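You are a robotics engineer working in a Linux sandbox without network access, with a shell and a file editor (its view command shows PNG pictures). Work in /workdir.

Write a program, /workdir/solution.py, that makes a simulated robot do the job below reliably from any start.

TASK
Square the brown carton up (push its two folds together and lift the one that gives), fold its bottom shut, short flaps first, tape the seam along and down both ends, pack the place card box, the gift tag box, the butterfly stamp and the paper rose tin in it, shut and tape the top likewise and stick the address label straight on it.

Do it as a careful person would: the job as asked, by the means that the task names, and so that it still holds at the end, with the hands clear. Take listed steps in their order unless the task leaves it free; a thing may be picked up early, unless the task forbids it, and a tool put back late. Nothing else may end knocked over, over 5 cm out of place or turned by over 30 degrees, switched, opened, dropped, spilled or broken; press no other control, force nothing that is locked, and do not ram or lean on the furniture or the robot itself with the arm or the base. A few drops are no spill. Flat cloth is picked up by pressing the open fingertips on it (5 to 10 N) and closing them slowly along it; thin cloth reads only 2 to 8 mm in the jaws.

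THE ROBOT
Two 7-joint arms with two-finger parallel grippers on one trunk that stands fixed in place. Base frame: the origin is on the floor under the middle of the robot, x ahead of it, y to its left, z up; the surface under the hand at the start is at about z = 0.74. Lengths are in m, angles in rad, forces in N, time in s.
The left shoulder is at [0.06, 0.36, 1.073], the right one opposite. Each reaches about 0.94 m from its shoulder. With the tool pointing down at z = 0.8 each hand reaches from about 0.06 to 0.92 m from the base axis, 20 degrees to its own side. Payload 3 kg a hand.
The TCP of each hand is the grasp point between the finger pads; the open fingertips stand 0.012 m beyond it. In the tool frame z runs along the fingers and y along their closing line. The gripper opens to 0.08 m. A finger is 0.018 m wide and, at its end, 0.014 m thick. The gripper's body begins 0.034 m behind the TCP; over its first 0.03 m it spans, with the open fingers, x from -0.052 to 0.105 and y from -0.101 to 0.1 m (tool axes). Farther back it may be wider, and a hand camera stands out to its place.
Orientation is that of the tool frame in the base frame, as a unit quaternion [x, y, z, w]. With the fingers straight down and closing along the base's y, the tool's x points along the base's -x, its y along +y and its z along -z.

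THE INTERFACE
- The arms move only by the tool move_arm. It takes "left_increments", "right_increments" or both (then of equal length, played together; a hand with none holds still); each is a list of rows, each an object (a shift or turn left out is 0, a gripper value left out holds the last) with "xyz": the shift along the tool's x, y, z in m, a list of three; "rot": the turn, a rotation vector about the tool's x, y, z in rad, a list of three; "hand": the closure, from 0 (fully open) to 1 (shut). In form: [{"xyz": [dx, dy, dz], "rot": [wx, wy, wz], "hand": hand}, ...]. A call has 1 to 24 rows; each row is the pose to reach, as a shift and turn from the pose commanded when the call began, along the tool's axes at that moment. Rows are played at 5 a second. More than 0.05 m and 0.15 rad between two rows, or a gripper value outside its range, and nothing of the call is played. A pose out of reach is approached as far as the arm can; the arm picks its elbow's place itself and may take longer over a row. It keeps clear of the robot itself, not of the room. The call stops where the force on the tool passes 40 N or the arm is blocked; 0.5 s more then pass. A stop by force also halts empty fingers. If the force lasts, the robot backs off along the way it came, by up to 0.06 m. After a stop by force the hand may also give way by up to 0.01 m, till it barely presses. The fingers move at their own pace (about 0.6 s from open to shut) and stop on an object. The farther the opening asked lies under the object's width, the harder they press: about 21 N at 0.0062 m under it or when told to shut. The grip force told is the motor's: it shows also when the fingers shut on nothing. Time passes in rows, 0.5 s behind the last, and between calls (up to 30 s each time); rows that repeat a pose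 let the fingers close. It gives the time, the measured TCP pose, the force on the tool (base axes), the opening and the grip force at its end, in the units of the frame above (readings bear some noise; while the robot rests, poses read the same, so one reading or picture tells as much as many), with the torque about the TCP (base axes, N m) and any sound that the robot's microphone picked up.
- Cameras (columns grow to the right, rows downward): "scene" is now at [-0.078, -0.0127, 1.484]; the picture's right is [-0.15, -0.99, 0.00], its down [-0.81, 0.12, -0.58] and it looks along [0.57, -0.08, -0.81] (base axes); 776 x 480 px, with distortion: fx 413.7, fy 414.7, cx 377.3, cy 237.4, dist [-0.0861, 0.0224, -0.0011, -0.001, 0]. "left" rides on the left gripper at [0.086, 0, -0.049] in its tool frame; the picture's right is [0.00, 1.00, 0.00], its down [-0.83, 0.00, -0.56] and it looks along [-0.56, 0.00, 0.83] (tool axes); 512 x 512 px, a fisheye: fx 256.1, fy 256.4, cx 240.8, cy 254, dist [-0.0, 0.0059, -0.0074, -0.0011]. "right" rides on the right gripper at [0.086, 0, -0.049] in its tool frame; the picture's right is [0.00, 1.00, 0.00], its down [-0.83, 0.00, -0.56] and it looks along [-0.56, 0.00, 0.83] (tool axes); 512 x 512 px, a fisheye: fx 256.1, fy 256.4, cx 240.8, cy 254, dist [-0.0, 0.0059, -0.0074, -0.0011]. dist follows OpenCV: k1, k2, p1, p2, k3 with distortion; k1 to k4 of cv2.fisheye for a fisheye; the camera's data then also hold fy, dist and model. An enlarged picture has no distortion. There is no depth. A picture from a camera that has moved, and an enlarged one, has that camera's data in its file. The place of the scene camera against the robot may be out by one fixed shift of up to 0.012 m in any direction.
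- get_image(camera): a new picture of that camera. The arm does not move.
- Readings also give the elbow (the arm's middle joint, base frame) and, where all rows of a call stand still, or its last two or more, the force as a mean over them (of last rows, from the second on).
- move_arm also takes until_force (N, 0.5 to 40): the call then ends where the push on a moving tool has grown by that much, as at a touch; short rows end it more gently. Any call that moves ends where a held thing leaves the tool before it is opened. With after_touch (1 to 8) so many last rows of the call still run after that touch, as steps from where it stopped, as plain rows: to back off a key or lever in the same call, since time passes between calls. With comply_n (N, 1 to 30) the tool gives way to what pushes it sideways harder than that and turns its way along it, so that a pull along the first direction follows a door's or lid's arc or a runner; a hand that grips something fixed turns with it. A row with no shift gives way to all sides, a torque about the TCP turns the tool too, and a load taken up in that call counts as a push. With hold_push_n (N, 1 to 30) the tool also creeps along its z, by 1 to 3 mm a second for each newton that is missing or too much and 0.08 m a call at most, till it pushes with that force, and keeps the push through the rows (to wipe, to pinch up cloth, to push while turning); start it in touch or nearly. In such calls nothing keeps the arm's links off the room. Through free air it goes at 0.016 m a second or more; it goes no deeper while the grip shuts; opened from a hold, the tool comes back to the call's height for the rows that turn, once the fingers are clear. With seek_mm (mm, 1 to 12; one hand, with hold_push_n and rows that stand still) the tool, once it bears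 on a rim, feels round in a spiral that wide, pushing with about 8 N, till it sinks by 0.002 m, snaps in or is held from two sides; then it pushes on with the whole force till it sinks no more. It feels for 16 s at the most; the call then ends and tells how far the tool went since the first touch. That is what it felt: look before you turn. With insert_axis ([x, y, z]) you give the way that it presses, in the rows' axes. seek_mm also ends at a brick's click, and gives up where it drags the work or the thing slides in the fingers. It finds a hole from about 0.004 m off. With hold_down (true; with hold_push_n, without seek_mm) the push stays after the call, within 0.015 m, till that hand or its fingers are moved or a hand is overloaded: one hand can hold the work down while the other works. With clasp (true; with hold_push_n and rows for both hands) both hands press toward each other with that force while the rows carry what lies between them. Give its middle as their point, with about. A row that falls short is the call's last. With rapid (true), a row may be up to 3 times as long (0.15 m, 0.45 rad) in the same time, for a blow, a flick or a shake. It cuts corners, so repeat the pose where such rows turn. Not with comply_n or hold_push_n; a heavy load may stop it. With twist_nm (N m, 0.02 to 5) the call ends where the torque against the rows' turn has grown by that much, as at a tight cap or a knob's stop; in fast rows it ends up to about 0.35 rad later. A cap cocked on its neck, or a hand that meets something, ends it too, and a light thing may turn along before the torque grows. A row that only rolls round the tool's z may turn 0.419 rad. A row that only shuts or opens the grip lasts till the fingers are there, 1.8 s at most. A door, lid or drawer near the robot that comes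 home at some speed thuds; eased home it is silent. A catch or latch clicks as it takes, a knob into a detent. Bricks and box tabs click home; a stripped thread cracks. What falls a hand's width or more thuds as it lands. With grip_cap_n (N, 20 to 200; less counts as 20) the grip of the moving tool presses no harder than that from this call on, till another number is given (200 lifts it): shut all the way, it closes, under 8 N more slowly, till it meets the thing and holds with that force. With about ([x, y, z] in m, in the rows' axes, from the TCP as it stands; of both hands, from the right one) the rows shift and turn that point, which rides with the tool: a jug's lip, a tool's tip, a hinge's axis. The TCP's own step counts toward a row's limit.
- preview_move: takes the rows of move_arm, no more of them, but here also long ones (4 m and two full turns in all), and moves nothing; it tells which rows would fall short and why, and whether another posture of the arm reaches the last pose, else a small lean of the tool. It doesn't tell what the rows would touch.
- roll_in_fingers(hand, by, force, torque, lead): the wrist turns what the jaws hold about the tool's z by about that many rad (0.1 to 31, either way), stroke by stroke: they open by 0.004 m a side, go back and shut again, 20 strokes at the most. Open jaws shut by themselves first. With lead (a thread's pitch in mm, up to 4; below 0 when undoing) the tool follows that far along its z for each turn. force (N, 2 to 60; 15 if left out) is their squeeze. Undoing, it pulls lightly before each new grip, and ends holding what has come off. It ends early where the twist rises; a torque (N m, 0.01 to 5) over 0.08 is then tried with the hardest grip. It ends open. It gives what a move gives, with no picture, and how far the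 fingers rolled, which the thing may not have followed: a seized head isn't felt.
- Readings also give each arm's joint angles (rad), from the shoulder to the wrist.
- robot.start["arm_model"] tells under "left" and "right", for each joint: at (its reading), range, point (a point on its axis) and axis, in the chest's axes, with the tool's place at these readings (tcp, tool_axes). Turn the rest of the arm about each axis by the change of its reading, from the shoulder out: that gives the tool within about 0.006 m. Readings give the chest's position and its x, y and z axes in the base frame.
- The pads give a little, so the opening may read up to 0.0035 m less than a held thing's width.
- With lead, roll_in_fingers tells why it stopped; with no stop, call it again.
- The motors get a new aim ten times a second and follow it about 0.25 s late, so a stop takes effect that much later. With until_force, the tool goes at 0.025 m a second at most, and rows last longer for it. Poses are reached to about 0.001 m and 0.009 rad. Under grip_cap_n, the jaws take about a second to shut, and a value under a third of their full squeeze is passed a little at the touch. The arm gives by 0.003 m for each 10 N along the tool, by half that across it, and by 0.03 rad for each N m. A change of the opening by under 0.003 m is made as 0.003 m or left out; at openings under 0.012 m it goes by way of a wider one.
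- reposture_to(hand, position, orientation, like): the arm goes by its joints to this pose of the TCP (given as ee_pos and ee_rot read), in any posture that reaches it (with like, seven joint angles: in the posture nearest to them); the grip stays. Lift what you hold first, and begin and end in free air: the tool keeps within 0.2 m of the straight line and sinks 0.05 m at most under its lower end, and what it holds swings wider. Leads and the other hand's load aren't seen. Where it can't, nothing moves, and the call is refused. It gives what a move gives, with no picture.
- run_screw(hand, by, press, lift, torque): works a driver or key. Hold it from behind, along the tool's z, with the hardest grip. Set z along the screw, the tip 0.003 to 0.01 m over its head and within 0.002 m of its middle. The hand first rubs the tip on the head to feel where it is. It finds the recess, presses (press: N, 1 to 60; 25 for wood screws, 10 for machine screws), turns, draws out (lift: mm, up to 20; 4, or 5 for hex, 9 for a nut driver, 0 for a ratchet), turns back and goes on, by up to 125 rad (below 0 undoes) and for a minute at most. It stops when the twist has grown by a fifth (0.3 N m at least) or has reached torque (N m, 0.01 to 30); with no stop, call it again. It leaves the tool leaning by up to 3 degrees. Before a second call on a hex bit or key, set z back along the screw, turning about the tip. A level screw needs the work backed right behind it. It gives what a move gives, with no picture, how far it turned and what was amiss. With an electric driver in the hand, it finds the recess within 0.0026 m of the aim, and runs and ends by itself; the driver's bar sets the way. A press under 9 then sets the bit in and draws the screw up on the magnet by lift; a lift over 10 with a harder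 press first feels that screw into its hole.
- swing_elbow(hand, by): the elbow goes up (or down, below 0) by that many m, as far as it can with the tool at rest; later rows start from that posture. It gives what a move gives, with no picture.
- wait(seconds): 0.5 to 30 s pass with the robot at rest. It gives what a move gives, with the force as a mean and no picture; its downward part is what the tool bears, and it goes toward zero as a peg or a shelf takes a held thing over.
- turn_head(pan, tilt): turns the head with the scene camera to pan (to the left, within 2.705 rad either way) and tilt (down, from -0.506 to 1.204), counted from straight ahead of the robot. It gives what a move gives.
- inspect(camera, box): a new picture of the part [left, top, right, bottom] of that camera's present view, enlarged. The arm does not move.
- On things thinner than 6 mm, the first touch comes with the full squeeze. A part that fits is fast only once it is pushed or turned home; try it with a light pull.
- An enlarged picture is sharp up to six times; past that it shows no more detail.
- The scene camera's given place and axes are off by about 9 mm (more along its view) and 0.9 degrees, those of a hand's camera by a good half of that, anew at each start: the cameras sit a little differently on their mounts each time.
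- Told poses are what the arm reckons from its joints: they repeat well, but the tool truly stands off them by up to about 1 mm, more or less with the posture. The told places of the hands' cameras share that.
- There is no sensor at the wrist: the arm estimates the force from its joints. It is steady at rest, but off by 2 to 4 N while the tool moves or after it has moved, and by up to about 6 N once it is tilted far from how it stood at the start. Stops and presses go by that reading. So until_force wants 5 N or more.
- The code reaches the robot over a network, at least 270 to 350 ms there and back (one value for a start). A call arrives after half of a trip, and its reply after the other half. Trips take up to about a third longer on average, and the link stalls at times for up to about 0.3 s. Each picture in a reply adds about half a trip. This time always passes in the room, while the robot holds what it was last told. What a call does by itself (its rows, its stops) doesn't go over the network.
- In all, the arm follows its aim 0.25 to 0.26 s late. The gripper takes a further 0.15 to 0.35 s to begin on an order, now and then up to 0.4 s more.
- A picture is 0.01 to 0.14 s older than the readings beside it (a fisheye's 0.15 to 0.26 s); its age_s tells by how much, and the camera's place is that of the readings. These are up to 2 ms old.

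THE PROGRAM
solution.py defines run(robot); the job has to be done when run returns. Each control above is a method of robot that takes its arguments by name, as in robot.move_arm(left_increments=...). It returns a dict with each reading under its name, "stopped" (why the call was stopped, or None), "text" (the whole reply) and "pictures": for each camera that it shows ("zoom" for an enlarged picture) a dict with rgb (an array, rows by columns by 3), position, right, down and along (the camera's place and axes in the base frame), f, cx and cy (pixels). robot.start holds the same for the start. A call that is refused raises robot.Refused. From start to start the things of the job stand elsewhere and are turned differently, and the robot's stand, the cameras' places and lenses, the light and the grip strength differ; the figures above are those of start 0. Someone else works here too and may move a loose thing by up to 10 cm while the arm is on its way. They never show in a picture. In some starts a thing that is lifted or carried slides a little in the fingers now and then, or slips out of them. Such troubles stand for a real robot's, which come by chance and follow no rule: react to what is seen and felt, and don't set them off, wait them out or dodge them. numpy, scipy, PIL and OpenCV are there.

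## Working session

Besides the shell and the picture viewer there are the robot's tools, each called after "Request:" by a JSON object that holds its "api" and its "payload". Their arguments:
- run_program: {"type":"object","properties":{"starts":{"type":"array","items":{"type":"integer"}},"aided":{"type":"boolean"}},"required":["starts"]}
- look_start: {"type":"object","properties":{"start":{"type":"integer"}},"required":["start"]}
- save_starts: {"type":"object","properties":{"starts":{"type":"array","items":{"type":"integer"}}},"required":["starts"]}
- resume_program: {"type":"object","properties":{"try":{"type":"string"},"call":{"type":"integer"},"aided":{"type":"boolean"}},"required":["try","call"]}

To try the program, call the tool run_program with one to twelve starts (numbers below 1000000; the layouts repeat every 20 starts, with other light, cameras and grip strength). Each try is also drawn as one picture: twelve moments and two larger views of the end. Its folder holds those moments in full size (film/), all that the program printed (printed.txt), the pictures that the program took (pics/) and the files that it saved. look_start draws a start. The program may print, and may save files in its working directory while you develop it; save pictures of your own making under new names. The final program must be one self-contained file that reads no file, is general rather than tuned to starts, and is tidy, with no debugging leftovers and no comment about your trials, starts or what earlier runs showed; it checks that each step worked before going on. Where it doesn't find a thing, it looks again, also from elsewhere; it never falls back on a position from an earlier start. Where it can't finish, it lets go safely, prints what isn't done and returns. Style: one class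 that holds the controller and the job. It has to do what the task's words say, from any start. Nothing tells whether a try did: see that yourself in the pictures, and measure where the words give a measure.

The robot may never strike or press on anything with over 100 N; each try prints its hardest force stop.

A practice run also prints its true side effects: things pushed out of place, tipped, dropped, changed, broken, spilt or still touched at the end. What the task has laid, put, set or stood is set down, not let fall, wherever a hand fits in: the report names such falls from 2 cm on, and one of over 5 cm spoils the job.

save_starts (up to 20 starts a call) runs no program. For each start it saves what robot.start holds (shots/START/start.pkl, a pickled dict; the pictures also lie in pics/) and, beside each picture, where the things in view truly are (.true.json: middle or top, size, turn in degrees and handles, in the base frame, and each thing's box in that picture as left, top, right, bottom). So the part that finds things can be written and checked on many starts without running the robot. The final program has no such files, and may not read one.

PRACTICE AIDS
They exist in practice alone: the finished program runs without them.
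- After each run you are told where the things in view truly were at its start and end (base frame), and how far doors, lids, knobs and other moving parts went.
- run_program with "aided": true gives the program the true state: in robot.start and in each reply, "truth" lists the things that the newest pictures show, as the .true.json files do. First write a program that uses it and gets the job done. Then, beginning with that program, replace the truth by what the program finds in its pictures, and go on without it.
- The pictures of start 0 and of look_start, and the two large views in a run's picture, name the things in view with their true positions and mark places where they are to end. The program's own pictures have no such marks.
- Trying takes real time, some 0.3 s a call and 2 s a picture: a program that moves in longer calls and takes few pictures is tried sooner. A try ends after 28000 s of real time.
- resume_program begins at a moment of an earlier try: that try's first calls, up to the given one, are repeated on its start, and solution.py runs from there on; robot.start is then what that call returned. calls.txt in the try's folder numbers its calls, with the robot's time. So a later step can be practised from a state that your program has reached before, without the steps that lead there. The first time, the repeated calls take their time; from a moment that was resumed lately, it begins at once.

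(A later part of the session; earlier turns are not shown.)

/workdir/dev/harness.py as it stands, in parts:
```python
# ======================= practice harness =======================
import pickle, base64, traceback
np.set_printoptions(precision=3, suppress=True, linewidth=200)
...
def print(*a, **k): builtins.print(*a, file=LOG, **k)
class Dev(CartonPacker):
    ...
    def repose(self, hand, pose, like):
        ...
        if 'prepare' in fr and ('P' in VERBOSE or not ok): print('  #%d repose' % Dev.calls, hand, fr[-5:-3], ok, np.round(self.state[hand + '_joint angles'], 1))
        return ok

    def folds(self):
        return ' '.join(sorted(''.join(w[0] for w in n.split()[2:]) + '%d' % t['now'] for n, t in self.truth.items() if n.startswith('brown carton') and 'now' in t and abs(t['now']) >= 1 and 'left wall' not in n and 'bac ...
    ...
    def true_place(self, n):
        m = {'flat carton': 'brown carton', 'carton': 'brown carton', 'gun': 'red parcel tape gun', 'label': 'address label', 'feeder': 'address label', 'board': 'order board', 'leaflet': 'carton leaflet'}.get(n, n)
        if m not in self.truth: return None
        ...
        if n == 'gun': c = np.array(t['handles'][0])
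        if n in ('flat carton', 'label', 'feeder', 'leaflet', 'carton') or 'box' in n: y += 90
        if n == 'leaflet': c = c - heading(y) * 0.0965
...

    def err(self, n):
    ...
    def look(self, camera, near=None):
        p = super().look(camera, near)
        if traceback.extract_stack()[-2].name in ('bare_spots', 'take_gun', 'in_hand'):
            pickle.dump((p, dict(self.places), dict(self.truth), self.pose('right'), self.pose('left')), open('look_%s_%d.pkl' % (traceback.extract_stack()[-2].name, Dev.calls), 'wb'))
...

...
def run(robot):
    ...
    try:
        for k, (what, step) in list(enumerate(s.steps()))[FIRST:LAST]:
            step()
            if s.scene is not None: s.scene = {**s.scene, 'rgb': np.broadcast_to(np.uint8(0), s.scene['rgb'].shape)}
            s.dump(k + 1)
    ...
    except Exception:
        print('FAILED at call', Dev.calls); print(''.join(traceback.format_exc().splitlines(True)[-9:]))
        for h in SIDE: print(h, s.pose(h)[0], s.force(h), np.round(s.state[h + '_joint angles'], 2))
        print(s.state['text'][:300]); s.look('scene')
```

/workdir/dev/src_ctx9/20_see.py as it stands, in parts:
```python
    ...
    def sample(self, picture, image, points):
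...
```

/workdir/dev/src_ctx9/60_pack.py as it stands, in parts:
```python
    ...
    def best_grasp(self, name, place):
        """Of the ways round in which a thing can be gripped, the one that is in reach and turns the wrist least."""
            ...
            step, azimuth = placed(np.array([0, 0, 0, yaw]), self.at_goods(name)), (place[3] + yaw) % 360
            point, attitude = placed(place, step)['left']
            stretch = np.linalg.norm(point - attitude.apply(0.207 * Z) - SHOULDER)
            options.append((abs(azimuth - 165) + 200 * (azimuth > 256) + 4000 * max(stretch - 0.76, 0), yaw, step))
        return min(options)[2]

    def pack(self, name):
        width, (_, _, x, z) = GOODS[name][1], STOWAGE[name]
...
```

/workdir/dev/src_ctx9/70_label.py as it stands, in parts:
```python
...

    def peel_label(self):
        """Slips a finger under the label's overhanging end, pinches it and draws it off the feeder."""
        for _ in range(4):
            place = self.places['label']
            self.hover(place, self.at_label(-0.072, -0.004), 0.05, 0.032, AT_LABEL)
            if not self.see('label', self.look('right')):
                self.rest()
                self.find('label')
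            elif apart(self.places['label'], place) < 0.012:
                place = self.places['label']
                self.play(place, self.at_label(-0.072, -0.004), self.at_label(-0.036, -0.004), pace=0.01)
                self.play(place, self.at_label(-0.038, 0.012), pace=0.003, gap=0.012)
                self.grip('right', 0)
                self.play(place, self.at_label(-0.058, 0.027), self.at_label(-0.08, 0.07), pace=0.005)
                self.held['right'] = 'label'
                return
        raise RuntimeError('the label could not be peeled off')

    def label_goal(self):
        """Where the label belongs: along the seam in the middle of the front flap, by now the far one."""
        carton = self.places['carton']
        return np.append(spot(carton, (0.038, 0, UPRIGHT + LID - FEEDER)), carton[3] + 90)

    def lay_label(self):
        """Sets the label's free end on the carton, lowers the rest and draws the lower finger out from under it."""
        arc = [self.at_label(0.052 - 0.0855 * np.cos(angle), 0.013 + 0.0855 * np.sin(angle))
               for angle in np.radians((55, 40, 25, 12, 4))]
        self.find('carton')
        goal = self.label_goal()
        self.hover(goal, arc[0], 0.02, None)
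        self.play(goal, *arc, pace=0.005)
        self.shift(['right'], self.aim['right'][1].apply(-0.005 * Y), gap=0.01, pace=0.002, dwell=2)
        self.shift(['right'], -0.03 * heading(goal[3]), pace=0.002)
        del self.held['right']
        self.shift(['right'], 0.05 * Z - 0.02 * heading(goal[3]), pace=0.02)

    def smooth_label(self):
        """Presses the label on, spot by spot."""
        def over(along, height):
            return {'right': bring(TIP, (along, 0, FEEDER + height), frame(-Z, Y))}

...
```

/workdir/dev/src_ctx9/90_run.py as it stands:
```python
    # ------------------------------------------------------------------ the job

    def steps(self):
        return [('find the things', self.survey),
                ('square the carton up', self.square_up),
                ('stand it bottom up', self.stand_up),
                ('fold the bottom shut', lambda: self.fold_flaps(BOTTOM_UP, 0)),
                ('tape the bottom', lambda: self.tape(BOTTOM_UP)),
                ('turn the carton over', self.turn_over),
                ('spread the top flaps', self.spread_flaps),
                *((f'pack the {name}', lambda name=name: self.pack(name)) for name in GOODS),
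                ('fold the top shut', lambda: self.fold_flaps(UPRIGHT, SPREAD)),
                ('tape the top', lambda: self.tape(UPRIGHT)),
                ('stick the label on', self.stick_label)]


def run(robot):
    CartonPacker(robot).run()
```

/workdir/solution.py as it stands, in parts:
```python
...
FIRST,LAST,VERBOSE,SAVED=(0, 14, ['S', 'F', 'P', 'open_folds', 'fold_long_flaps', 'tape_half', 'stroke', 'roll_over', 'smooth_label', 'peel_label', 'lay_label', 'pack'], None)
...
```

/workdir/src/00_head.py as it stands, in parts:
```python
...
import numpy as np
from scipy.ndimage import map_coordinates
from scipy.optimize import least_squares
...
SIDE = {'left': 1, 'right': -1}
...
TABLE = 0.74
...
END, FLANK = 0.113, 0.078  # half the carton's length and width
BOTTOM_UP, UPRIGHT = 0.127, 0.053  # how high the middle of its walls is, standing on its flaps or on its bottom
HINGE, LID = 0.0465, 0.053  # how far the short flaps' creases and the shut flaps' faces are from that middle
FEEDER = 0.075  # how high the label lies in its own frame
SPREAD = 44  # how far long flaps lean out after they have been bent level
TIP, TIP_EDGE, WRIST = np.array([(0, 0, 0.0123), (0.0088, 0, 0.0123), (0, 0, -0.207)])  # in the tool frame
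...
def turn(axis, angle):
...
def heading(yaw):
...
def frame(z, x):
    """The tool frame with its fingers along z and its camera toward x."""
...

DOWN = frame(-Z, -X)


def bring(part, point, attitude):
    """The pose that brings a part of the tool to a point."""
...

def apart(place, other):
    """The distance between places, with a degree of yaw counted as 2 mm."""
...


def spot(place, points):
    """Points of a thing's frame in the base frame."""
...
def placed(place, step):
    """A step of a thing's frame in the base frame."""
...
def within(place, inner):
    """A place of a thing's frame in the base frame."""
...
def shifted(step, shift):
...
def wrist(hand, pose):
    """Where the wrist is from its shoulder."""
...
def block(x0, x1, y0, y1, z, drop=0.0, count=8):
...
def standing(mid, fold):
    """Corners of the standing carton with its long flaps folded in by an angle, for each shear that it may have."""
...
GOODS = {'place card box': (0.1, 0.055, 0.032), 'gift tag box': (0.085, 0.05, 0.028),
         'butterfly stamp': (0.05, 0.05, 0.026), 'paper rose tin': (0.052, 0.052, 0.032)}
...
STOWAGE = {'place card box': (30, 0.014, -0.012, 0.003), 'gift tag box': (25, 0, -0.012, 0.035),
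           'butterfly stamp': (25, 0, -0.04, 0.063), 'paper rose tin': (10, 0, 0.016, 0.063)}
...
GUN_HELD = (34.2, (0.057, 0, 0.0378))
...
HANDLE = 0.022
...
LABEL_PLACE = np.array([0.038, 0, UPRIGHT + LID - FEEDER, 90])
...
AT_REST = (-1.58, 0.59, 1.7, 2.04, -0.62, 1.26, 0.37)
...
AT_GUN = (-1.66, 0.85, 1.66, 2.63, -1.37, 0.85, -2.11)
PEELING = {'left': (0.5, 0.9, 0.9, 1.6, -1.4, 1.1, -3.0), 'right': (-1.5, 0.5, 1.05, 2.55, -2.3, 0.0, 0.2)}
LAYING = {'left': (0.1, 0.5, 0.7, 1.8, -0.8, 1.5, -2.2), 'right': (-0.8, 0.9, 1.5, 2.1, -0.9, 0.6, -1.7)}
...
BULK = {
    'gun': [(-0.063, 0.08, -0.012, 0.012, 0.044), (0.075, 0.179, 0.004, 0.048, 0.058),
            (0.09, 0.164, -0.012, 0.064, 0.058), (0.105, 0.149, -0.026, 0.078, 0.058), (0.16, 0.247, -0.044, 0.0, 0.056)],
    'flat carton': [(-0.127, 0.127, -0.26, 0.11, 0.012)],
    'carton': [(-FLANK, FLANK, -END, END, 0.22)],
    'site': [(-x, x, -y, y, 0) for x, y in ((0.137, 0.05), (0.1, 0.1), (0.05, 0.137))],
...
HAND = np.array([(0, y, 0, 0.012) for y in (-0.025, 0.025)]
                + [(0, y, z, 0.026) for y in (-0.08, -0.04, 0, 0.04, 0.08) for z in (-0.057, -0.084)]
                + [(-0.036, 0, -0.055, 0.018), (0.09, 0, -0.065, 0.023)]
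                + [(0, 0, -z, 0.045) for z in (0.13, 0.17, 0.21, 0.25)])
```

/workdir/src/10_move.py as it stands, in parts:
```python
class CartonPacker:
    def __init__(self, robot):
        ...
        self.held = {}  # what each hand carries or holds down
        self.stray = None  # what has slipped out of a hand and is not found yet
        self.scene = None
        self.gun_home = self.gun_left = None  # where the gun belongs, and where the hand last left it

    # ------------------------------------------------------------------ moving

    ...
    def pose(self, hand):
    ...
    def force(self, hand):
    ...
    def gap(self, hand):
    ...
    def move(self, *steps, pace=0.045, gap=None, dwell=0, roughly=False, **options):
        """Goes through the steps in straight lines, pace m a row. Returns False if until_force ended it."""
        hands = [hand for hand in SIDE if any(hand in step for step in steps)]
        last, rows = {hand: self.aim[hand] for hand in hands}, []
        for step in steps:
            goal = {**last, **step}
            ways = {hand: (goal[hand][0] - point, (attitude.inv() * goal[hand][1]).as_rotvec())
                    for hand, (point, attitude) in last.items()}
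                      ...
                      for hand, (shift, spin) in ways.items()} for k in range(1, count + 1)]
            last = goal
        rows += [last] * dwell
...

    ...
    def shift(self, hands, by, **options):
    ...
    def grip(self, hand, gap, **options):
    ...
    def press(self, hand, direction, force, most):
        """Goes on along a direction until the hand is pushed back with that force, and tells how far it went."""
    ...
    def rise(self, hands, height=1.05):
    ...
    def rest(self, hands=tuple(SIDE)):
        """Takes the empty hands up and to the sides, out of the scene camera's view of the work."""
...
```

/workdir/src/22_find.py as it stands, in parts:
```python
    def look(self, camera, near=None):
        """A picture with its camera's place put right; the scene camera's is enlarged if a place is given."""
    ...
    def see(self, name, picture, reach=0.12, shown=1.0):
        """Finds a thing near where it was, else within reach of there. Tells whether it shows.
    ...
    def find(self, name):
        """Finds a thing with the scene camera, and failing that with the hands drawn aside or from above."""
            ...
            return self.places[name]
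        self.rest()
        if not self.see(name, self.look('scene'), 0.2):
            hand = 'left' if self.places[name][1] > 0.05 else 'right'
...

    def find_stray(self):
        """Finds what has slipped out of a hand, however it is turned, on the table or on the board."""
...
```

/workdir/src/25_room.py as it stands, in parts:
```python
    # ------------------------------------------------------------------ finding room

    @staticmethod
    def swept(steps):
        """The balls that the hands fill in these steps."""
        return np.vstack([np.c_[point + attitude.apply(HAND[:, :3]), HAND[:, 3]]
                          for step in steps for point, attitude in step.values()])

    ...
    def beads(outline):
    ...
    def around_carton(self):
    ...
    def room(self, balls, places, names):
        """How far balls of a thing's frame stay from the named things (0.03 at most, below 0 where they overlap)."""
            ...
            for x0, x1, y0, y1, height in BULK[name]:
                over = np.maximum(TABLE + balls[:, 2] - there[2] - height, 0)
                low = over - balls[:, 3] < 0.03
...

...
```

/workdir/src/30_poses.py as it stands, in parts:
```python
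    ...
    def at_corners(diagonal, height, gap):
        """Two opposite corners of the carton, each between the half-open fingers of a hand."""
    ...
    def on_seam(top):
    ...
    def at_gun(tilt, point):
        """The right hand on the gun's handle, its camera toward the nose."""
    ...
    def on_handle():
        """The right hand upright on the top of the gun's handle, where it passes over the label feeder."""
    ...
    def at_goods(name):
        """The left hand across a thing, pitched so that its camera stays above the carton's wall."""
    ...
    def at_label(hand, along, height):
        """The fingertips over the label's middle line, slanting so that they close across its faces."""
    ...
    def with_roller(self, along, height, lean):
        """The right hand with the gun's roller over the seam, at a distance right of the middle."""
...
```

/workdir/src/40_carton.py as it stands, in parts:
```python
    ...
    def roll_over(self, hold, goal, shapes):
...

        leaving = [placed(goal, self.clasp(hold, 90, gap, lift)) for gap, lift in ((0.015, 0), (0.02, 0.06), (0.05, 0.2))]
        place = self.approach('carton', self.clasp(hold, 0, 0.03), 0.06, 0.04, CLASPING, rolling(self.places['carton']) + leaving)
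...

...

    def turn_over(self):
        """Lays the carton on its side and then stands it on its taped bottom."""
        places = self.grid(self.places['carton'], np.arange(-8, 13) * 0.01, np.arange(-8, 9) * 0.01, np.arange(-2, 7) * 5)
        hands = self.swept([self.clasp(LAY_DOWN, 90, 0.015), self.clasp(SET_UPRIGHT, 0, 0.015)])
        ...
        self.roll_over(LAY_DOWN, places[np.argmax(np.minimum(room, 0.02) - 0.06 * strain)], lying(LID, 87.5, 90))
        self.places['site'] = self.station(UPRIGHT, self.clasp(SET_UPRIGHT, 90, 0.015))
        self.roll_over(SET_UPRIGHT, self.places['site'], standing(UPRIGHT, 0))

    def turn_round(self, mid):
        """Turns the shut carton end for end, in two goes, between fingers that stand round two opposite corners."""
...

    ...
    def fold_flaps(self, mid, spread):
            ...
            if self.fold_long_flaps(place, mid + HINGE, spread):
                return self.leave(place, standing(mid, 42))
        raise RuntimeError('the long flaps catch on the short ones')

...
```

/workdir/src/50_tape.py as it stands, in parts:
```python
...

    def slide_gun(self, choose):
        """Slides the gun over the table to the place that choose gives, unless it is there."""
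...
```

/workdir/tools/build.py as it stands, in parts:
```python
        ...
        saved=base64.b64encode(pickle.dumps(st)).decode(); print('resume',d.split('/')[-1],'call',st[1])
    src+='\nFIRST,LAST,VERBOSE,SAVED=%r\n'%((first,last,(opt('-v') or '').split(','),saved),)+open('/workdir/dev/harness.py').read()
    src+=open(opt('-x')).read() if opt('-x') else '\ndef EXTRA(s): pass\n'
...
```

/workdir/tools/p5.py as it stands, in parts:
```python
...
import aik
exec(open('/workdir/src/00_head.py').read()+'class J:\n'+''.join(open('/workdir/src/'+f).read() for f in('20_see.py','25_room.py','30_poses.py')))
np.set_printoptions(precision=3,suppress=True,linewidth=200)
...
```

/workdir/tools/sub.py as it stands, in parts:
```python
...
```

```bash
cd /workdir; cat > /tmp/e.py <<'E'
exec(open('/workdir/tools/sub.py').read())
sub('00_head.py',"def apart(place","""def blend(pose, other, share):
    \"\"\"The pose at a share of the straight way from one pose to another.\"\"\"
    spin = (pose[1].inv() * other[1]).as_rotvec()
    return pose[0] + share * (other[0] - pose[0]), pose[1] * Rotation.from_rotvec(share * spin)


def apart(place""")
between('10_move.py',"            ways = {hand:","            last = goal",'''            count = max(1, *(int(np.ceil(max(np.linalg.norm(goal[hand][0] - point) / pace,
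                                             (attitude.inv() * goal[hand][1]).magnitude() / 0.14)))
                             for hand, (point, attitude) in last.items()))
            rows += [{hand: blend(last[hand], goal[hand], k / count) for hand in hands} for k in range(1, count + 1)]
''')
sub('10_move.py','''        """Goes through the steps in straight lines, pace m a row. Returns False if until_force ended it."""''',
'''        """Goes through the steps in straight lines, pace m a row. Returns False if until_force ended it.

        Going roughly, a hand that is high above the things may fall short."""''')
between('50_tape.py',"    def slide_gun(",None,'''    def grasp_gun(self, step, like, onward):
        gripped = self.grasp('gun', step, HANDLE, like, onward)
        if gripped and not self.gun_fell and apart(self.places['gun'], self.gun_left) > 0.025:
            self.gun_home = self.gun_left = self.places['gun']  # someone else has put it there
        return gripped

    def slide_gun(self, choose):
        """Slides the gun over the table to the place that choose gives, unless it is there."""
        for _ in range(6):
            goal, step = choose(), self.on_handle()
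            if apart(goal, self.places['gun']) == 0:
                return
            if self.grasp_gun(step, AT_REST, [placed(goal, step)]):
                self.play(goal, step, pace=0.006)
                self.grip('right', 2 * HANDLE)
                self.shift(['right'], 0.06 * Z)
                self.places['gun'] = goal
                self.gun_left = self.gun_left if self.gun_fell else goal
                return
        raise RuntimeError('the gun could not be moved')

    def over_gun(self, place, other):
        """The lowest step over the gun's place from which it can swing to another step and meet nothing."""
        (point, attitude), things = self.at_gun(*GUN_HELD)['right'], set(self.around_carton()) - {'gun'}
        corners = np.vstack([block(*part[:4], z, count=3)[:, :3] for part in BULK['gun'] for z in (0, part[4])])
        balls = np.vstack([self.beads(attitude.inv().apply(corners - point)), HAND])
        for height in (0.12, 0.16, 0.2, 0.24):
            step = placed(place, {'right': (point + height * Z, attitude)})
            way = [{'right': blend(step['right'], other['right'], share)} for share in np.linspace(0, 1, 11)]
            if self.room(self.swept(way, balls), np.zeros((1, 4)), things, 0)[0] > 0.025:
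                break
        return step

    def take_gun(self, onward):
        """Picks the gun up and carries it to the first of the steps that it is to take."""
        for _ in range(6):
            self.slide_gun(lambda: self.gun_stand('site', 'carton'))
            if self.grasp_gun(self.at_gun(*GUN_HELD), AT_GUN, [self.over_gun(self.places['gun'], onward[0]), *onward]):
                self.held['right'] = 'gun'
                self.gun_left = self.gun_left if self.gun_fell else self.places['gun']
                self.shift(['right'], 0.04 * Z, pace=0.008)
                return self.move(self.over_gun(self.places['gun'], onward[0]), onward[0])
        raise RuntimeError('the gun could not be gripped')

    def put_gun_down(self):
        place, step = self.gun_left, self.at_gun(*GUN_HELD)
        over = self.over_gun(place, self.aim)
        self.move(over, over, placed(place, shifted(step, 0.04 * Z)))
        self.play(place, shifted(step, 0.008 * Z), pace=0.008)
        self.play(place, shifted(step, -0.002 * Z), pace=0.002)
        del self.held['right']
        self.places['gun'], self.gun_fell = place, False
        self.grip('right', 2 * HANDLE)
        self.shift(['right'], self.aim['right'][1].apply(-0.06 * Z), pace=0.02)

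    def tidy_gun(self):
        """Brings the gun back to where it belongs."""
        if self.gun_fell:
            self.take_gun([self.over_gun(self.gun_left, placed(self.places['gun'], self.at_gun(*GUN_HELD)))])
            self.put_gun_down()
        if apart(self.places['gun'], self.gun_home) > 0.03:
            self.slide_gun(lambda: self.gun_stand('carton', home=self.gun_home))
        self.rest()

    def hold_shut(self, mid):
        """Presses the long flaps down with the left hand, on the half of the seam that is not taped next."""
        top = mid + LID
        place = self.approach('carton', self.on_seam(top), 0.11, 0.08)
        self.play(place, self.on_seam(top + 0.06), pace=0.012)
        self.play(place, self.on_seam(top + 0.008), pace=0.005, gap=0.06)
        self.held['left'], self.shapes = 'flaps', standing(mid, 90)
        self.see('carton', self.look('scene', place), 0.03, shown=0.5)
        self.shapes = standing(mid, 42) + standing(mid, 90)

    def release_flaps(self):
        del self.held['left']
        self.shift(['left'], 0.06 * Z, pace=0.01)

    def stroke(self, top):
        """Rolls tape from the middle of the seam to its right end and on down the end wall."""
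        def steps(*rows):
            return [placed(place, self.with_roller(along, top + height, lean)) for along, height, lean in rows]

        def roll(*rows, pace):
            self.move(*steps(*rows), pace=pace)

        place = self.places['carton']
        self.take_gun(steps((0.17, 0.08, 45), (-0.012, 0.04, 30), (-0.012, 0, 30), (0.111, 0, 50), (0.125, 0, 80),
                            (0.118, -0.06, 80), (0.24, 0.01, 70)))
        roll((-0.012, 0.04, 30), pace=0.045)
        roll((-0.012, 0.017, 30), pace=0.006)
        level = 0.017 - self.press('right', -Z, 7.5, 0.025)
        roll((0.04, level, 35), (0.08, level, 43), (0.111, level, 50), pace=0.01)
        roll((0.119, level + 0.001, 65), (0.125, level, 80), (0.129, level - 0.004, 80), (0.129, level - 0.011, 80), pace=0.004)
        wall = 0.129 - self.press('right', heading(place[3] + 90), 6, 0.022)
        roll((wall, level - 0.06, 80), (wall, level - 0.06, 80), (wall + 0.01, level - 0.06, 80), pace=0.005)
        roll((0.24, 0.01, 70), pace=0.015)
        self.put_gun_down()

    def taped(self, top):
        """Whether the tape, which is redder than the card, covers the right half of the seam and runs down the end."""
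        self.hover(self.places['carton'], {'right': (np.array([0, -0.15, top]), frame(-Z, -Y))}, 0.1, 0.08)
        picture = self.look('right')
        if not self.see('carton', picture):
            return False
        red, green, _ = np.moveaxis(cv2.GaussianBlur(picture['rgb'].astype(np.float32), (0, 0), 1) / picture['white'], 2, 0)
        redness = np.log((red + 0.02) / (green + 0.02))
        line = np.array([(0, -y, top) for y in np.arange(0, 0.106, 0.005)]
                        + [(0, -END, top - depth) for depth in np.arange(0.012, 0.046, 0.004)])
        tints = {x: self.sample(picture, redness, spot(self.places['carton'], line + x * X)) for x in (-0.042, -0.011, 0.011, 0.042)}
        lead = np.minimum(tints[-0.011] - tints[-0.042], tints[0.011] - tints[0.042])
        return median_filter(lead, 3).min() > 0.06

    def tape_half(self, mid):
        for _ in range(3):
            if self.taped(mid + LID):
                self.rest()
                return self.leave(self.places['carton'], standing(mid, 90), 0)
            self.rest()
            self.hold_shut(mid)
            self.stroke(mid + LID)
            self.release_flaps()
            self.rest(['left'])
        raise RuntimeError('the tape does not hold')

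    def taping(self, mid):
        """The arm can roll tape toward the right only, so the carton is turned for the second half of the seam."""
        return (lambda: self.tape_half(mid), lambda: self.turn_on(mid, 1, 100, -80),
                lambda: self.turn_on(mid, -1, 0, 0), lambda: self.tape_half(mid))

''')
sub('50_tape.py',"""                self.rest()
                return self.leave(""","""                return self.leave(""")
sub('00_head.py',"import map_coordinates","import map_coordinates, median_filter")
sub('10_move.py',"# where the gun belongs, and where the hand last left it\n","# where the gun belongs, and where the hand last left it\n        self.gun_fell = False\n")
sub('22_find.py',"        self.stray = None\n","        self.stray, self.gun_fell = None, self.gun_fell or name == 'gun'\n")
sub('25_room.py','''    def swept(steps):
        """The balls that the hands fill in these steps."""
        return np.vstack([np.c_[point + attitude.apply(HAND[:, :3]), HAND[:, 3]]''','''    def swept(steps, balls=HAND):
        """The balls that the hands fill in these steps."""
        return np.vstack([np.c_[point + attitude.apply(balls[:, :3]), balls[:, 3]]''')
sub('25_room.py',"TABLE + balls[:, 2] - there[2]","places[0, 2] + balls[:, 2] - there[2]")
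sub('50_tape.py',"things, 0)[0]","things)[0]")
between('40_carton.py',"    def turn_round(","    # ---------------",'''    def turn_on(self, mid, diagonal, yaw, onward):
        """Turns the shut carton to a yaw at its site, between fingers that stand round two opposite corners.

        Its ends are alike, so from then on it counts as being at the onward yaw."""
        site, height = self.places['site'], mid + LID - 0.025
        place = self.approach('carton', self.at_corners(diagonal, height, 0.014), 0.06, 0.05)
        goal = site + (0, 0, 0, yaw)
        self.play(place, self.at_corners(diagonal, height, 0.014), pace=0.02)
        self.play(place, self.at_corners(diagonal, height, 0.0005), pace=0.004)
        self.move(*(placed(place + (goal - place) * k / 20, self.at_corners(diagonal, height, 0.0005)) for k in range(1, 21)))
        self.play(goal, self.at_corners(diagonal, height, 0.014), pace=0.004)
        self.play(goal, self.at_corners(diagonal, height + 0.06, 0.014), pace=0.02)
        self.leave(site + (0, 0, 0, onward), self.shapes, 0)

''')
sub('40_carton.py','''    def turn_over(self):
        """Lays the carton on its side and then stands it on its taped bottom."""
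''','''    def lay_down(self):
''')
sub('40_carton.py','''        self.places['site'] = self.station(UPRIGHT,''','''
    def set_upright(self):
        self.places['site'] = self.station(UPRIGHT,''')
sub('40_carton.py',"((0.015, 0), (0.02, 0.06), (0.05, 0.2))]","((0.015, 0), (0.02, 0.06), (0.04, 0.12))]")
between('60_pack.py',"            point, attitude = placed","            options.append","            stretch = np.linalg.norm(wrist('left', placed(place, step)['left']))\n")
between('60_pack.py',"    def pack(",None,'''    def set_down(self, step):
        """Lowers what the left hand carries until it stands, at about this step, and lets go."""
        self.move(shifted(step, 0.012 * Z), pace=0.015)
        self.move(shifted(step, -0.002 * Z), pace=0.002, until_force=6)
        self.grip('left', GOODS[self.held.pop('left')][1] + 0.012)
        self.shift(['left'], 0.03 * Z, pace=0.01)
        self.rise(['left'])

    def pack(self, name):
        width, (_, _, x, z) = GOODS[name][1], STOWAGE[name]
        if not any(self.grasp(name, self.best_grasp(name, self.places[name]), width) for _ in range(6)):
            raise RuntimeError(f'the {name} could not be gripped')
        self.held['left'] = name
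        self.shift(['left'], 0.04 * Z, pace=0.01)
        stowed = placed(np.array([x, 0, z, 180]), self.at_goods(name))
        self.set_down(placed(self.approach('carton', stowed, 0.2 - z, None), stowed))
        del self.places[name]

    def put_back(self, name):
        place, step = self.places[name], self.best_grasp(name, self.places[name])
        self.hover(place, step, 0.06, None)
        self.set_down(placed(place, step))

''')
between('70_label.py',"    def peel_label(",None,'''    def peel_label(self):
        """Slips a finger under the label's overhanging end, pinches it and draws it off the feeder."""
        for _ in range(4):
            place = self.places['label']
            near = np.linalg.norm(wrist('left', placed(place, self.at_label('left', -0.072, 0))['left'])) < 0.725
            hand = 'left' if near else 'right'
            steps = [self.at_label(hand, *row) for row in (
                (-0.072, -0.004), (-0.036, -0.004), (-0.038, 0.012), (-0.058, 0.027), (-0.074, 0.07))]
            if near:
                self.move({'right': ASIDE})
            self.hover(place, steps[0], 0.05, 0.032, PEELING[hand], [placed(place, step) for step in steps[1:]])
            if not self.see('label', self.look(hand)):
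                self.rest()
                self.find('label')
            elif apart(self.places['label'], place) < 0.012:
                place = self.places['label']
                self.play(place, *steps[:2], pace=0.01)
                self.play(place, steps[2], pace=0.003, gap=0.012)
                self.grip(hand, 0)
                self.play(place, *steps[3:], pace=0.005)
                self.held[hand] = 'label'
                self.rise([hand])
                if not self.see('label', self.look('scene', place), 0.03):
                    return hand
                del self.held[hand]
        raise RuntimeError('the label could not be peeled off')

    def laying(self, hand):
        """The steps that set the label's free end down and then lower the rest."""
        return [self.at_label(hand, 0.052 - 0.0855 * np.cos(angle), 0.013 + 0.0855 * np.sin(angle))
                for angle in np.radians((55, 40, 25, 12, 4))]

    def lay_label(self, hand, goal):
        """Lays the label down and draws the lower finger out from under it."""
        self.play(goal, *self.laying(hand), pace=0.005)
        del self.held[hand]
        self.shift([hand], self.aim[hand][1].apply(-0.005 * Y), gap=0.01, pace=0.002, dwell=2)
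        self.shift([hand], -0.03 * heading(goal[3]), pace=0.002)
        self.shift([hand], 0.05 * Z - 0.02 * heading(goal[3]), pace=0.02)
        self.places['laid label'] = goal

    def fetch_label(self):
        hand = self.peel_label()
        steps = [placed(LABEL_PLACE, step) for step in self.laying(hand)]
        carton = self.approach('carton', steps[0], 0.02, None, LAYING[hand], [placed(self.places['carton'], steps[-1])])
        self.lay_label(hand, within(carton, LABEL_PLACE))

    def smooth_label(self):
        """Presses the label on, spot by spot, and looks whether it is straight."""
        def over(along, height):
            return {'right': bring(TIP, (along, 0, FEEDER + height), frame(-Z, Y))}

        self.rest()
        place = self.find('laid label')
        self.hover(place, over(0, 0), 0.03, 0.02)
        self.play(place, over(0.014, 0.003), pace=0.01)
        level = 0.003 - self.press('right', -Z, 9, 0.015)
        for along in (0.014, 0.043, -0.014, -0.043):
            self.play(place, over(along, 0.004), *[over(along, level)] * 3, over(along, 0.004), pace=0.003)
        self.rest()
        if apart(self.find('laid label'), within(self.find('carton'), LABEL_PLACE)) > 0.02:
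            raise RuntimeError('the label is not straight in its place')

''')
sub('00_head.py',"DOWN = frame(-Z, -X)\n","DOWN = frame(-Z, -X)\nASIDE = (np.array([0.45, -0.75, 1.1]), turn(Z, -40) * DOWN)  # where the right hand leaves its own side to the left one\n")
open('/workdir/src/90_run.py','w').write('''    # ------------------------------------------------------------------ the job

    def steps(self):
        """What is to be done, each step with its actions. An action that fails can be begun again."""
        return [('find the things', self.survey),
                ('square the carton up', self.square_up),
                ('stand it bottom up', self.stand_up),
                ('fold the bottom shut', lambda: self.fold_flaps(BOTTOM_UP, 0)),
                ('tape the bottom', *self.taping(BOTTOM_UP)),
                ('turn the carton over', self.lay_down, self.set_upright),
                ('spread the top flaps', self.spread_flaps),
                *((f'pack the {name}', lambda name=name: self.pack(name)) for name in GOODS),
                ('fold the top shut', lambda: self.fold_flaps(UPRIGHT, SPREAD)),
                ('tape the top', *self.taping(UPRIGHT), self.tidy_gun),
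                ('stick the label on', self.fetch_label, self.smooth_label)]

    def let_go(self):
        """Puts back what the hands carry, lets go of all else and takes them away."""
        for hand in SIDE:
            self.aim[hand], name = self.pose(hand), self.held.get(hand)
            if name == 'gun':
                self.shift([hand], 0.06 * Z - 0.06 * heading(self.places['carton'][3] + 90), pace=0.01)
                self.put_gun_down()
            elif name in GOODS:
                self.put_back(name)
            elif name == 'label':
                self.hover(self.places['label'], self.laying(hand)[0], 0.02, None)
                self.lay_label(hand, self.places['label'])
            elif name is None:
                self.shift([hand], 0.02 * Z, pace=0.005, gap=min(self.gap(hand) + 0.015, 0.08), roughly=True)
        if 'left' in self.held:
            self.release_flaps()
        self.rest()

    def attempt(self, action):
        for _ in range(3):
            try:
                if self.stray:
                    self.find_stray()
                action()
                return True
            except RuntimeError as trouble:
                self.recover(trouble)
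        return False

    def recover(self, trouble):
        print(f'Trouble: {trouble}.')
        for _ in range(3):
            try:
                return self.let_go()
            except RuntimeError as error:
                print(f'Trouble in letting go: {error}.')

    def run(self):
        steps = self.steps()
        while steps and all(self.attempt(action) for action in steps[0][1:]):
            steps.pop(0)
        print('Not done: ' + ', '.join(step[0] for step in steps) + '.' if steps else 'The job is done.')


def run(robot):
    CartonPacker(robot).run()
''')
E
python3 /tmp/e.py; python3 tools/build.py final; cat > /tmp/t.py <<'E'
exec(open('/workdir/tools/off.py').read())
for f in sorted(glob.glob('/workdir/runs/07[34]*/look_bare*.pkl')):
    p,places,truth,_,_=pickle.load(open(f,'rb')); s=CartonPacker.__new__(CartonPacker); s.places=places
    mid=BOTTOM_UP if int(f.split('_')[-1][:-4])<300 else UPRIGHT; s.shapes=standing(mid,42)+standing(mid,90)
    s.hover=lambda *a:None; s.look=lambda *a:p
    mf=median_filter
    def median_filter(l,n): global L; L=mf(l,n); return L
    old=places['carton']; r=s.taped(mid+LID); median_filter=mf
    print(f[14:],r,(s.places['carton']-old)[[0,1,3]],'top %.2f end %.2f'%(L[:22].min(),L[22:].min()))
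E
python3 /tmp/t.py
```

```text
074_start3/look_bare_spots_136.pkl True [0.003 0.004 0.   ] top 0.20 end 0.14
074_start3/look_bare_spots_212.pkl True [0.005 0.003 0.132] top 0.20 end 0.11
074_start3/look_bare_spots_384.pkl True [ 0.003  0.003 -0.132] top 0.19 end 0.14
074_start5/look_bare_spots_151.pkl True [ 0.003 -0.002  0.   ] top 0.20 end 0.13
074_start5/look_bare_spots_227.pkl True [ 0.004 -0.001  0.   ] top 0.19 end 0.12
074_start5/look_bare_spots_405.pkl True [ 0.002 -0.003 -0.672] top 0.20 end 0.14
074_start5/look_bare_spots_484.pkl True [ 0.003 -0.004 -0.132] top 0.19 end 0.14
074_start9/look_bare_spots_150.pkl True [ 0.001 -0.    -0.791] top 0.20 end 0.13
074_start9/look_bare_spots_226.pkl True [0.001 0.    0.132] top 0.20 end 0.14
074_start9/look_bare_spots_398.pkl True [ 0.001 -0.002  0.396] top 0.20 end 0.16
074_start9/look_bare_spots_478.pkl True [ 0.001 -0.002  0.659] top 0.20 end 0.16
```

```bash
cd /workdir; cat > /tmp/e.py <<'E'
exec(open('/workdir/tools/sub.py').read())
H='dev/harness.py'
sub(H,"in ('bare_spots', 'take_gun', 'in_hand')","in ('taped', 'peel_label', 'find_stray')")
sub(H,"""        return ok

    def look(""","""        elif apart(self.places[name], old) > 0.025 and 'sweep' not in [f.name for f in traceback.extract_stack()]: print('  #%d MOVED' % Dev.calls, name, np.round((self.places[name] - old)[[0, 1, 3]] * (1e3, 1e3, 1), 1), 'err', self.err(name), [f.name for f in traceback.extract_stack()[-5:-1]])
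        return ok

    def taped(self, top):
        ok = super().taped(top); print('  #%d taped' % Dev.calls, ok, self.err('carton')); return ok

    def recover(self, trouble):
        print('TROUBLE at call', Dev.calls, 't %.0f' % self.state['time_s'], [f.name + ':%d' % f.lineno for f in traceback.extract_tb(trouble.__traceback__)[1:]])
        for h in SIDE: print('TROUBLE', h, self.pose(h)[0], self.force(h), np.round(self.state[h + '_joint angles'], 2))
        self.look('scene'); Dev.calls += 0
        super().recover(trouble)

    def look(""")
sub(H,"""        for k, (what, step) in list(enumerate(s.steps()))[FIRST:LAST]:
            step()
""","""        for k, (what, *actions) in list(enumerate(s.steps()))[FIRST:LAST]:
            if not all(s.attempt(a) for a in actions): raise RuntimeError('gave up: ' + what)
""")
sub(H,"'label': 'address label', 'feeder'","'label': 'address label', 'laid label': 'address label', 'feeder'")
sub(H,"('flat carton', 'label', 'feeder', 'leaflet', 'carton')","('flat carton', 'label', 'laid label', 'feeder', 'leaflet', 'carton')")
sub(H,"print('FAILED at call', Dev.calls); print(''.join(traceback.format_exc().splitlines(True)[-9:]))","print('FAILED at call', Dev.calls, repr(sys.exc_info()[1]), [f.name + ':%d' % f.lineno for f in traceback.extract_tb(sys.exc_info()[2])[1:]])")
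sub(H,"import pickle, base64, traceback","import pickle, base64, traceback, sys")
sub(H,"print(s.state['text'][:300]); ","")
E
python3 /tmp/e.py; cat > dev/x30.py <<'E'

def EXTRA(s):
    hand = s.peel_label(); print('hand', hand, np.round(s.state[hand + '_joint angles'], 1))
    c = np.array([0.46, 0.1, TABLE + 0.03, -15]); steps = [placed(LABEL_PLACE, step) for step in s.laying(hand)]
    s.hover(c, steps[0], 0.02, None, LAYING[hand], [placed(c, steps[-1])]); print('lay', np.round(s.state[hand + '_joint angles'], 1))
    s.look('scene'); s.let_go(); s.look('scene'); print('back', s.err('label'))
E
python3 tools/build.py 0 1 -v P,Q,peel_label -x dev/x30.py
```

```text
(no output)
```

Request:
{"api": "run_program", "payload": {"starts": [0,19,10,5], "aided": true}}

```text
start 0: the program ran to its end; ended at 52 s after 29 calls; force stops 0; side effects: none; picture: runs/075_start0/film.png
truly, at the start (base frame, m): brown carton middle [0.365, 0.015, 0.742], turned -88.0 degrees; place card box middle [0.489, 0.374, 0.762], turned -8.0 degrees; brown carton inside top [0.32, 0.013, 0.818], turned -88.0 degrees; gift tag box middle [0.582, 0.364, 0.76], turned -8.0 degrees; butterfly stamp middle [0.471, 0.243, 0.759], turned -3.0 degrees; paper rose tin middle [0.564, 0.23, 0.762], turned -8.0 degrees; address label middle [0.439, -0.511, 0.815], turned -108.0 degrees; carton leaflet middle [0.714, -0.14, 0.873], turned -89.0 degrees; brown carton back top flap middle [0.458, -0.133, 0.751], turned to 0.0 degrees (shut 90.0, open 0.0); order board middle [0.527, 0.306, 0.743], turned -8.0 degrees; brown carton front top flap middle [0.453, 0.017, 0.742], turned to 0.0 degrees (shut 90.0, open 0.0); red parcel tape gun middle [0.403, -0.317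, 0.769], turned 3.0 degrees; brown carton left top flap middle [0.448, 0.052, 0.748], turned to 0.0 degrees (shut 90.0, open 0.0); brown carton back wall middle [0.369, -0.135, 0.751], turned to 178.0 degrees (shut 90.0, open 0.0); brown carton left wall middle [0.363, 0.05, 0.748], turned to 2.0 degrees (shut 90.0, open 0.0); brown carton back bottom flap middle [0.28, -0.138, 0.751], turned to 0.0 degrees (shut 90.0, open 0.0)
truly, at the end (base frame, m): brown carton middle [0.365, 0.015, 0.742], turned -88.0 degrees; place card box middle [0.489, 0.374, 0.762], turned -8.0 degrees; brown carton inside top [0.32, 0.013, 0.818], turned -88.0 degrees; gift tag box middle [0.582, 0.364, 0.76], turned -8.0 degrees; butterfly stamp middle [0.471, 0.243, 0.759], turned -3.0 degrees; paper rose tin middle [0.564, 0.23, 0.762], turned -8.0 degrees; address label middle [0.439, -0.511, 0.815], turned -108.0 degrees; label feeder middle [0.464, -0.519, 0.777], turned -108.0 degrees; red parcel tape gun middle [0.403, -0.317, 0.769], turned 3.0 degrees; order board middle [0.527, 0.306, 0.743], turned -8.0 degrees; brown carton back wall middle [0.369, -0.135, 0.751], turned to 178.0 degrees (shut 90.0, open 0.0); brown carton back bottom flap middle [0.28, -0.138, 0.751], turned to 0.0 degrees (shut 90.0, open 0.0); brown carton back top flap middle [0.458, -0.133, 0.751], turned to 0.0 degrees (shut 90.0, open 0.0)
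truly, parts that move: brown carton back top flap turns from 90 (shut) to 0 (open) degrees: 0 at the start, 0 to 0 on the way, 0 at the end; brown carton front top flap turns from 90 (shut) to 0 (open) degrees: 0 at the start, 0 to 0 on the way, 0 at the end; brown carton left top flap turns from 90 (shut) to 0 (open) degrees: 0 at the start, 0 to 0 on the way, 0 at the end; brown carton back wall turns from 90 (shut) to 0 (open) degrees: 178 at the start, 178 to 178 on the way, 178 at the end; brown carton left wall turns from 90 (shut) to 0 (open) degrees: 2 at the start, 2 to 2 on the way, 2 at the end; brown carton back bottom flap turns from 90 (shut) to 0 (open) degrees: 0 at the start, 0 to 0 on the way, 0 at the end; brown carton right top flap turns from 90 (shut) to 0 (open) degrees: -0 at the start, -0 to -0 on the way, -0 at the end; brown carton right wall turns from 90 (shut) to 0 (open) degrees: 2 at the start, 2 to 2 on the way, 2 at the end

start 19: the program ran to its end; ended at 51 s after 26 calls; force stops 0; side effects: oc label is still touched; picture: runs/075_start19/film.png
truly, at the start (base frame, m): brown carton middle [0.356, 0.149, 0.742], turned -85.0 degrees; place card box middle [0.442, 0.388, 0.762], turned 100.0 degrees; brown carton inside top [0.312, 0.146, 0.818], turned -85.0 degrees; gift tag box middle [0.423, 0.48, 0.76], turned 100.0 degrees; butterfly stamp middle [0.572, 0.41, 0.759], turned 105.0 degrees; paper rose tin middle [0.556, 0.502, 0.762], turned 100.0 degrees; address label middle [0.468, -0.418, 0.815], turned -94.0 degrees; brown carton back wall middle [0.369, 0.0, 0.751], turned to 178.0 degrees (shut 90.0, open 0.0); brown carton back top flap middle [0.457, 0.008, 0.751], turned to 0.0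 degrees (shut 90.0, open 0.0); order board middle [0.495, 0.444, 0.743], turned 100.0 degrees; brown carton back bottom flap middle [0.28, -0.008, 0.751], turned to 0.0 degrees (shut 90.0, open 0.0); brown carton front top flap middle [0.445, 0.157, 0.742], turned to 0.0 degrees (shut 90.0, open 0.0); brown carton left top flap middle [0.438, 0.192, 0.748], turned to 0.0 degrees (shut 90.0, open 0.0); brown carton left wall middle [0.353, 0.184, 0.748], turned to 2.0 degrees (shut 90.0, open 0.0); brown carton front bottom flap middle [0.268, 0.142, 0.742], turned to 0.0 degrees (shut 90.0, open 0.0); brown carton left bottom flap middle [0.268, 0.177, 0.748], turned to 0.0 degrees (shut 90.0, open 0.0)
truly, at the end (base frame, m): brown carton middle [0.356, 0.149, 0.742], turned -85.0 degrees; place card box middle [0.442, 0.388, 0.762], turned 100.0 degrees; brown carton inside top [0.312, 0.146, 0.818], turned -85.0 degrees; gift tag box middle [0.423, 0.48, 0.76], turned 100.0 degrees; butterfly stamp middle [0.572, 0.41, 0.759], turned 105.0 degrees; paper rose tin middle [0.556, 0.502, 0.762], turned 100.0 degrees; address label middle [0.47, -0.418, 0.824], turned -94.0 degrees; label feeder middle [0.494, -0.42, 0.777], turned -94.0 degrees; red parcel tape gun middle [0.402, -0.231, 0.769], turned 0.0 degrees; order board middle [0.495, 0.444, 0.743], turned 100.0 degrees; tea towel middle [0.695, -0.686, 0.756], its own corners [[0.67, -0.613, 0.741], [0.567, -0.709, 0.741], [0.812, -0.739, 0.744], [0.743, -0.571, 0.742]], 28% lying open; brown carton left top flap middle [0.438, 0.192, 0.748], turned to 0.0 degrees (shut 90.0, open 0.0); brown carton back wall middle [0.369, 0.0, 0.751], turned to 178.0 degrees (shut 90.0, open 0.0); brown carton back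 top flap middle [0.457, 0.008, 0.751], turned to 0.0 degrees (shut 90.0, open 0.0); carton leaflet middle [0.722, 0.074, 0.873], turned -83.0 degrees; brown carton back bottom flap middle [0.28, -0.008, 0.751], turned to 0.0 degrees (shut 90.0, open 0.0)
truly, parts that move: brown carton back wall turns from 90 (shut) to 0 (open) degrees: 178 at the start, 178 to 178 on the way, 178 at the end; brown carton back top flap turns from 90 (shut) to 0 (open) degrees: 0 at the start, 0 to 0 on the way, 0 at the end; brown carton back bottom flap turns from 90 (shut) to 0 (open) degrees: 0 at the start, 0 to 0 on the way, 0 at the end; brown carton front top flap turns from 90 (shut) to 0 (open) degrees: 0 at the start, 0 to 0 on the way, 0 at the end; brown carton left top flap turns from 90 (shut) to 0 (open) degrees: 0 at the start, 0 to 0 on the way, 0 at the end; brown carton left wall turns from 90 (shut) to 0 (open) degrees: 2 at the start, 2 to 2 on the way, 2 at the end; brown carton front bottom flap turns from 90 (shut) to 0 (open) degrees: 0 at the start, 0 to 0 on the way, 0 at the end; brown carton left bottom flap turns from 90 (shut) to 0 (open) degrees: 0 at the start, 0 to 0 on the way, 0 at the end

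start 10: the program ran to its end; ended at 46 s after 21 calls; force stops 1, the hardest at 45 N; side effects: none; picture: runs/075_start10/film.png
truly, at the start (base frame, m): brown carton middle [0.439, 0.207, 0.742], turned -79.0 degrees; place card box middle [0.639, 0.53, 0.762], turned -140.0 degrees; brown carton inside top [0.395, 0.198, 0.818], turned -79.0 degrees; gift tag box middle [0.569, 0.467, 0.76], turned -140.0 degrees; butterfly stamp middle [0.554, 0.631, 0.759], turned -135.0 degrees; paper rose tin middle [0.482, 0.57, 0.762], turned -140.0 degrees; address label middle [0.406, -0.306, 0.815], turned -82.0 degrees; brown carton back wall middle [0.468, 0.06, 0.751], turned to 178.0 degrees (shut 90.0, open 0.0); brown carton back top flap middle [0.555, 0.077, 0.751], turned to -0.0 degrees (shut 90.0, open 0.0); brown carton back bottom flap middle [0.381, 0.042, 0.751], turned to 0.0 degrees (shut 90.0, open 0.0); carton leaflet middle [0.705, 0.156, 0.873], turned -89.0 degrees; order board middle [0.563, 0.547, 0.743], turned -140.0 degrees; brown carton front top flap middle [0.526, 0.224, 0.742], turned to 0.0 degrees (shut 90.0, open 0.0); brown carton left wall middle [0.432, 0.241, 0.748], turned to 2.0 degrees (shut 90.0, open 0.0); brown carton front bottom flap middle [0.352, 0.189, 0.742], turned to 0.0 degrees (shut 90.0, open 0.0); brown carton left top flap middle [0.515, 0.258, 0.748], turned to 0.0 degrees (shut 90.0, open 0.0)
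truly, at the end (base frame, m): brown carton middle [0.439, 0.207, 0.742], turned -79.0 degrees; place card box middle [0.639, 0.53, 0.762], turned -140.0 degrees; brown carton inside top [0.395, 0.198, 0.818], turned -79.0 degrees; gift tag box middle [0.569, 0.467, 0.76], turned -140.0 degrees; butterfly stamp middle [0.554, 0.631, 0.759], turned -135.0 degrees; paper rose tin middle [0.482, 0.57, 0.762], turned -140.0 degrees; address label middle [0.406, -0.306, 0.815], turned -82.0 degrees; carton leaflet middle [0.705, 0.156, 0.873], turned -89.0 degrees; order board middle [0.563, 0.547, 0.743], turned -140.0 degrees; brown carton left top flap middle [0.515, 0.258, 0.748], turned to 0.0 degrees (shut 90.0, open 0.0); brown carton front top flap middle [0.526, 0.224, 0.742], turned to 0.0 degrees (shut 90.0, open 0.0); tea towel middle [0.695, -0.586, 0.756], its own corners [[0.67, -0.513, 0.741], [0.567, -0.609, 0.741], [0.812, -0.639, 0.744], [0.743, -0.471, 0.742]], 28% lying open; brown carton left wall middle [0.432, 0.241, 0.748], turned to 2.0 degrees (shut 90.0, open 0.0)
truly, parts that move: brown carton back wall turns from 90 (shut) to 0 (open) degrees: 178 at the start, 178 to 178 on the way, 178 at the end; brown carton back top flap turns from 90 (shut) to 0 (open) degrees: -0 at the start, -0 to -0 on the way, -0 at the end; brown carton back bottom flap turns from 90 (shut) to 0 (open) degrees: 0 at the start, 0 to 0 on the way, 0 at the end; brown carton front top flap turns from 90 (shut) to 0 (open) degrees: 0 at the start, 0 to 0 on the way, 0 at the end; brown carton left wall turns from 90 (shut) to 0 (open) degrees: 2 at the start, 2 to 2 on the way, 2 at the end; brown carton front bottom flap turns from 90 (shut) to 0 (open) degrees: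 0 at the start, 0 to 0 on the way, 0 at the end; brown carton left top flap turns from 90 (shut) to 0 (open) degrees: 0 at the start, 0 to 0 on the way, 0 at the end; brown carton right bottom flap turns from 90 (shut) to 0 (open) degrees: -0 at the start, -0 to -0 on the way, -0 at the end

start 5: the program ran to its end; ended at 43 s after 22 calls; force stops 1, the hardest at 45 N; side effects: none; picture: runs/075_start5/film.png
truly, at the start (base frame, m): brown carton middle [0.494, 0.221, 0.742], turned -97.0 degrees; place card box middle [0.544, 0.445, 0.762], turned -170.0 degrees; brown carton inside top [0.449, 0.227, 0.818], turned -97.0 degrees; gift tag box middle [0.452, 0.427, 0.76], turned -170.0 degrees; butterfly stamp middle [0.522, 0.576, 0.759], turned -165.0 degrees; paper rose tin middle [0.429, 0.56, 0.762], turned -170.0 degrees; address label middle [0.433, -0.347, 0.815], turned -128.0 degrees; brown carton back wall middle [0.476, 0.073, 0.751], turned to 178.0 degrees (shut 90.0, open 0.0); brown carton back top flap middle [0.564, 0.062, 0.751], turned to 0.0 degrees (shut 90.0, open 0.0); brown carton back bottom flap middle [0.387, 0.083, 0.751], turned to 0.0 degrees (shut 90.0, open 0.0); order board middle [0.488, 0.499, 0.743], turned -170.0 degrees; red parcel tape gun middle [0.504, -0.174, 0.769], turned 10.0 degrees; brown carton front top flap middle [0.582, 0.211, 0.742], turned to 0.0 degrees (shut 90.0, open 0.0); brown carton front bottom flap middle [0.405, 0.232, 0.742], turned to 0.0 degrees (shut 90.0, open 0.0); brown carton left wall middle [0.498, 0.256, 0.748], turned to 2.0 degrees (shut 90.0, open 0.0); brown carton left top flap middle [0.582, 0.246, 0.748], turned to 0.0 degrees (shut 90.0,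 open 0.0)
truly, at the end (base frame, m): brown carton middle [0.494, 0.221, 0.742], turned -97.0 degrees; place card box middle [0.544, 0.445, 0.762], turned -170.0 degrees; brown carton inside top [0.449, 0.227, 0.818], turned -97.0 degrees; gift tag box middle [0.452, 0.427, 0.76], turned -170.0 degrees; butterfly stamp middle [0.522, 0.576, 0.759], turned -165.0 degrees; paper rose tin middle [0.429, 0.56, 0.762], turned -170.0 degrees; address label middle [0.433, -0.347, 0.815], turned -128.0 degrees; brown carton left top flap middle [0.582, 0.246, 0.748], turned to 0.0 degrees (shut 90.0, open 0.0); order board middle [0.488, 0.499, 0.743], turned -170.0 degrees; brown carton left wall middle [0.498, 0.256, 0.748], turned to 2.0 degrees (shut 90.0, open 0.0); brown carton front top flap middle [0.582, 0.211, 0.742], turned to 0.0 degrees (shut 90.0, open 0.0); carton leaflet middle [0.797, 0.157, 0.873], turned -86.0 degrees; brown carton left bottom flap middle [0.413, 0.266, 0.748], turned to 0.0 degrees (shut 90.0, open 0.0); brown carton front bottom flap middle [0.405, 0.232, 0.742], turned to 0.0 degrees (shut 90.0, open 0.0); tea towel middle [0.745, -0.636, 0.756], its own corners [[0.72, -0.563, 0.741], [0.617, -0.659, 0.741], [0.862, -0.689, 0.744], [0.793, -0.521, 0.742]], 28% lying open
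truly, parts that move: brown carton back wall turns from 90 (shut) to 0 (open) degrees: 178 at the start, 178 to 178 on the way, 178 at the end; brown carton back top flap turns from 90 (shut) to 0 (open) degrees: 0 at the start, 0 to 0 on the way, 0 at the end; brown carton back bottom flap turns from 90 (shut) to 0 (open) degrees: 0 at the start, 0 to 0 on the way, 0 at the end; brown carton front top flap turns from 90 (shut) to 0 (open) degrees: 0 at the start, 0 to 0 on the way, 0 at the end; brown carton front bottom flap turns from 90 (shut) to 0 (open) degrees: 0 at the start, 0 to 0 on the way, 0 at the end; brown carton left wall turns from 90 (shut) to 0 (open) degrees: 2 at the start, 2 to 2 on the way, 2 at the end; brown carton left top flap turns from 90 (shut) to 0 (open) degrees: 0 at the start, 0 to 0 on the way, 0 at the end; brown carton left bottom flap turns from 90 (shut) to 0 (open) degrees: 0 at the start, 0 to 0 on the way, 0 at the end
```

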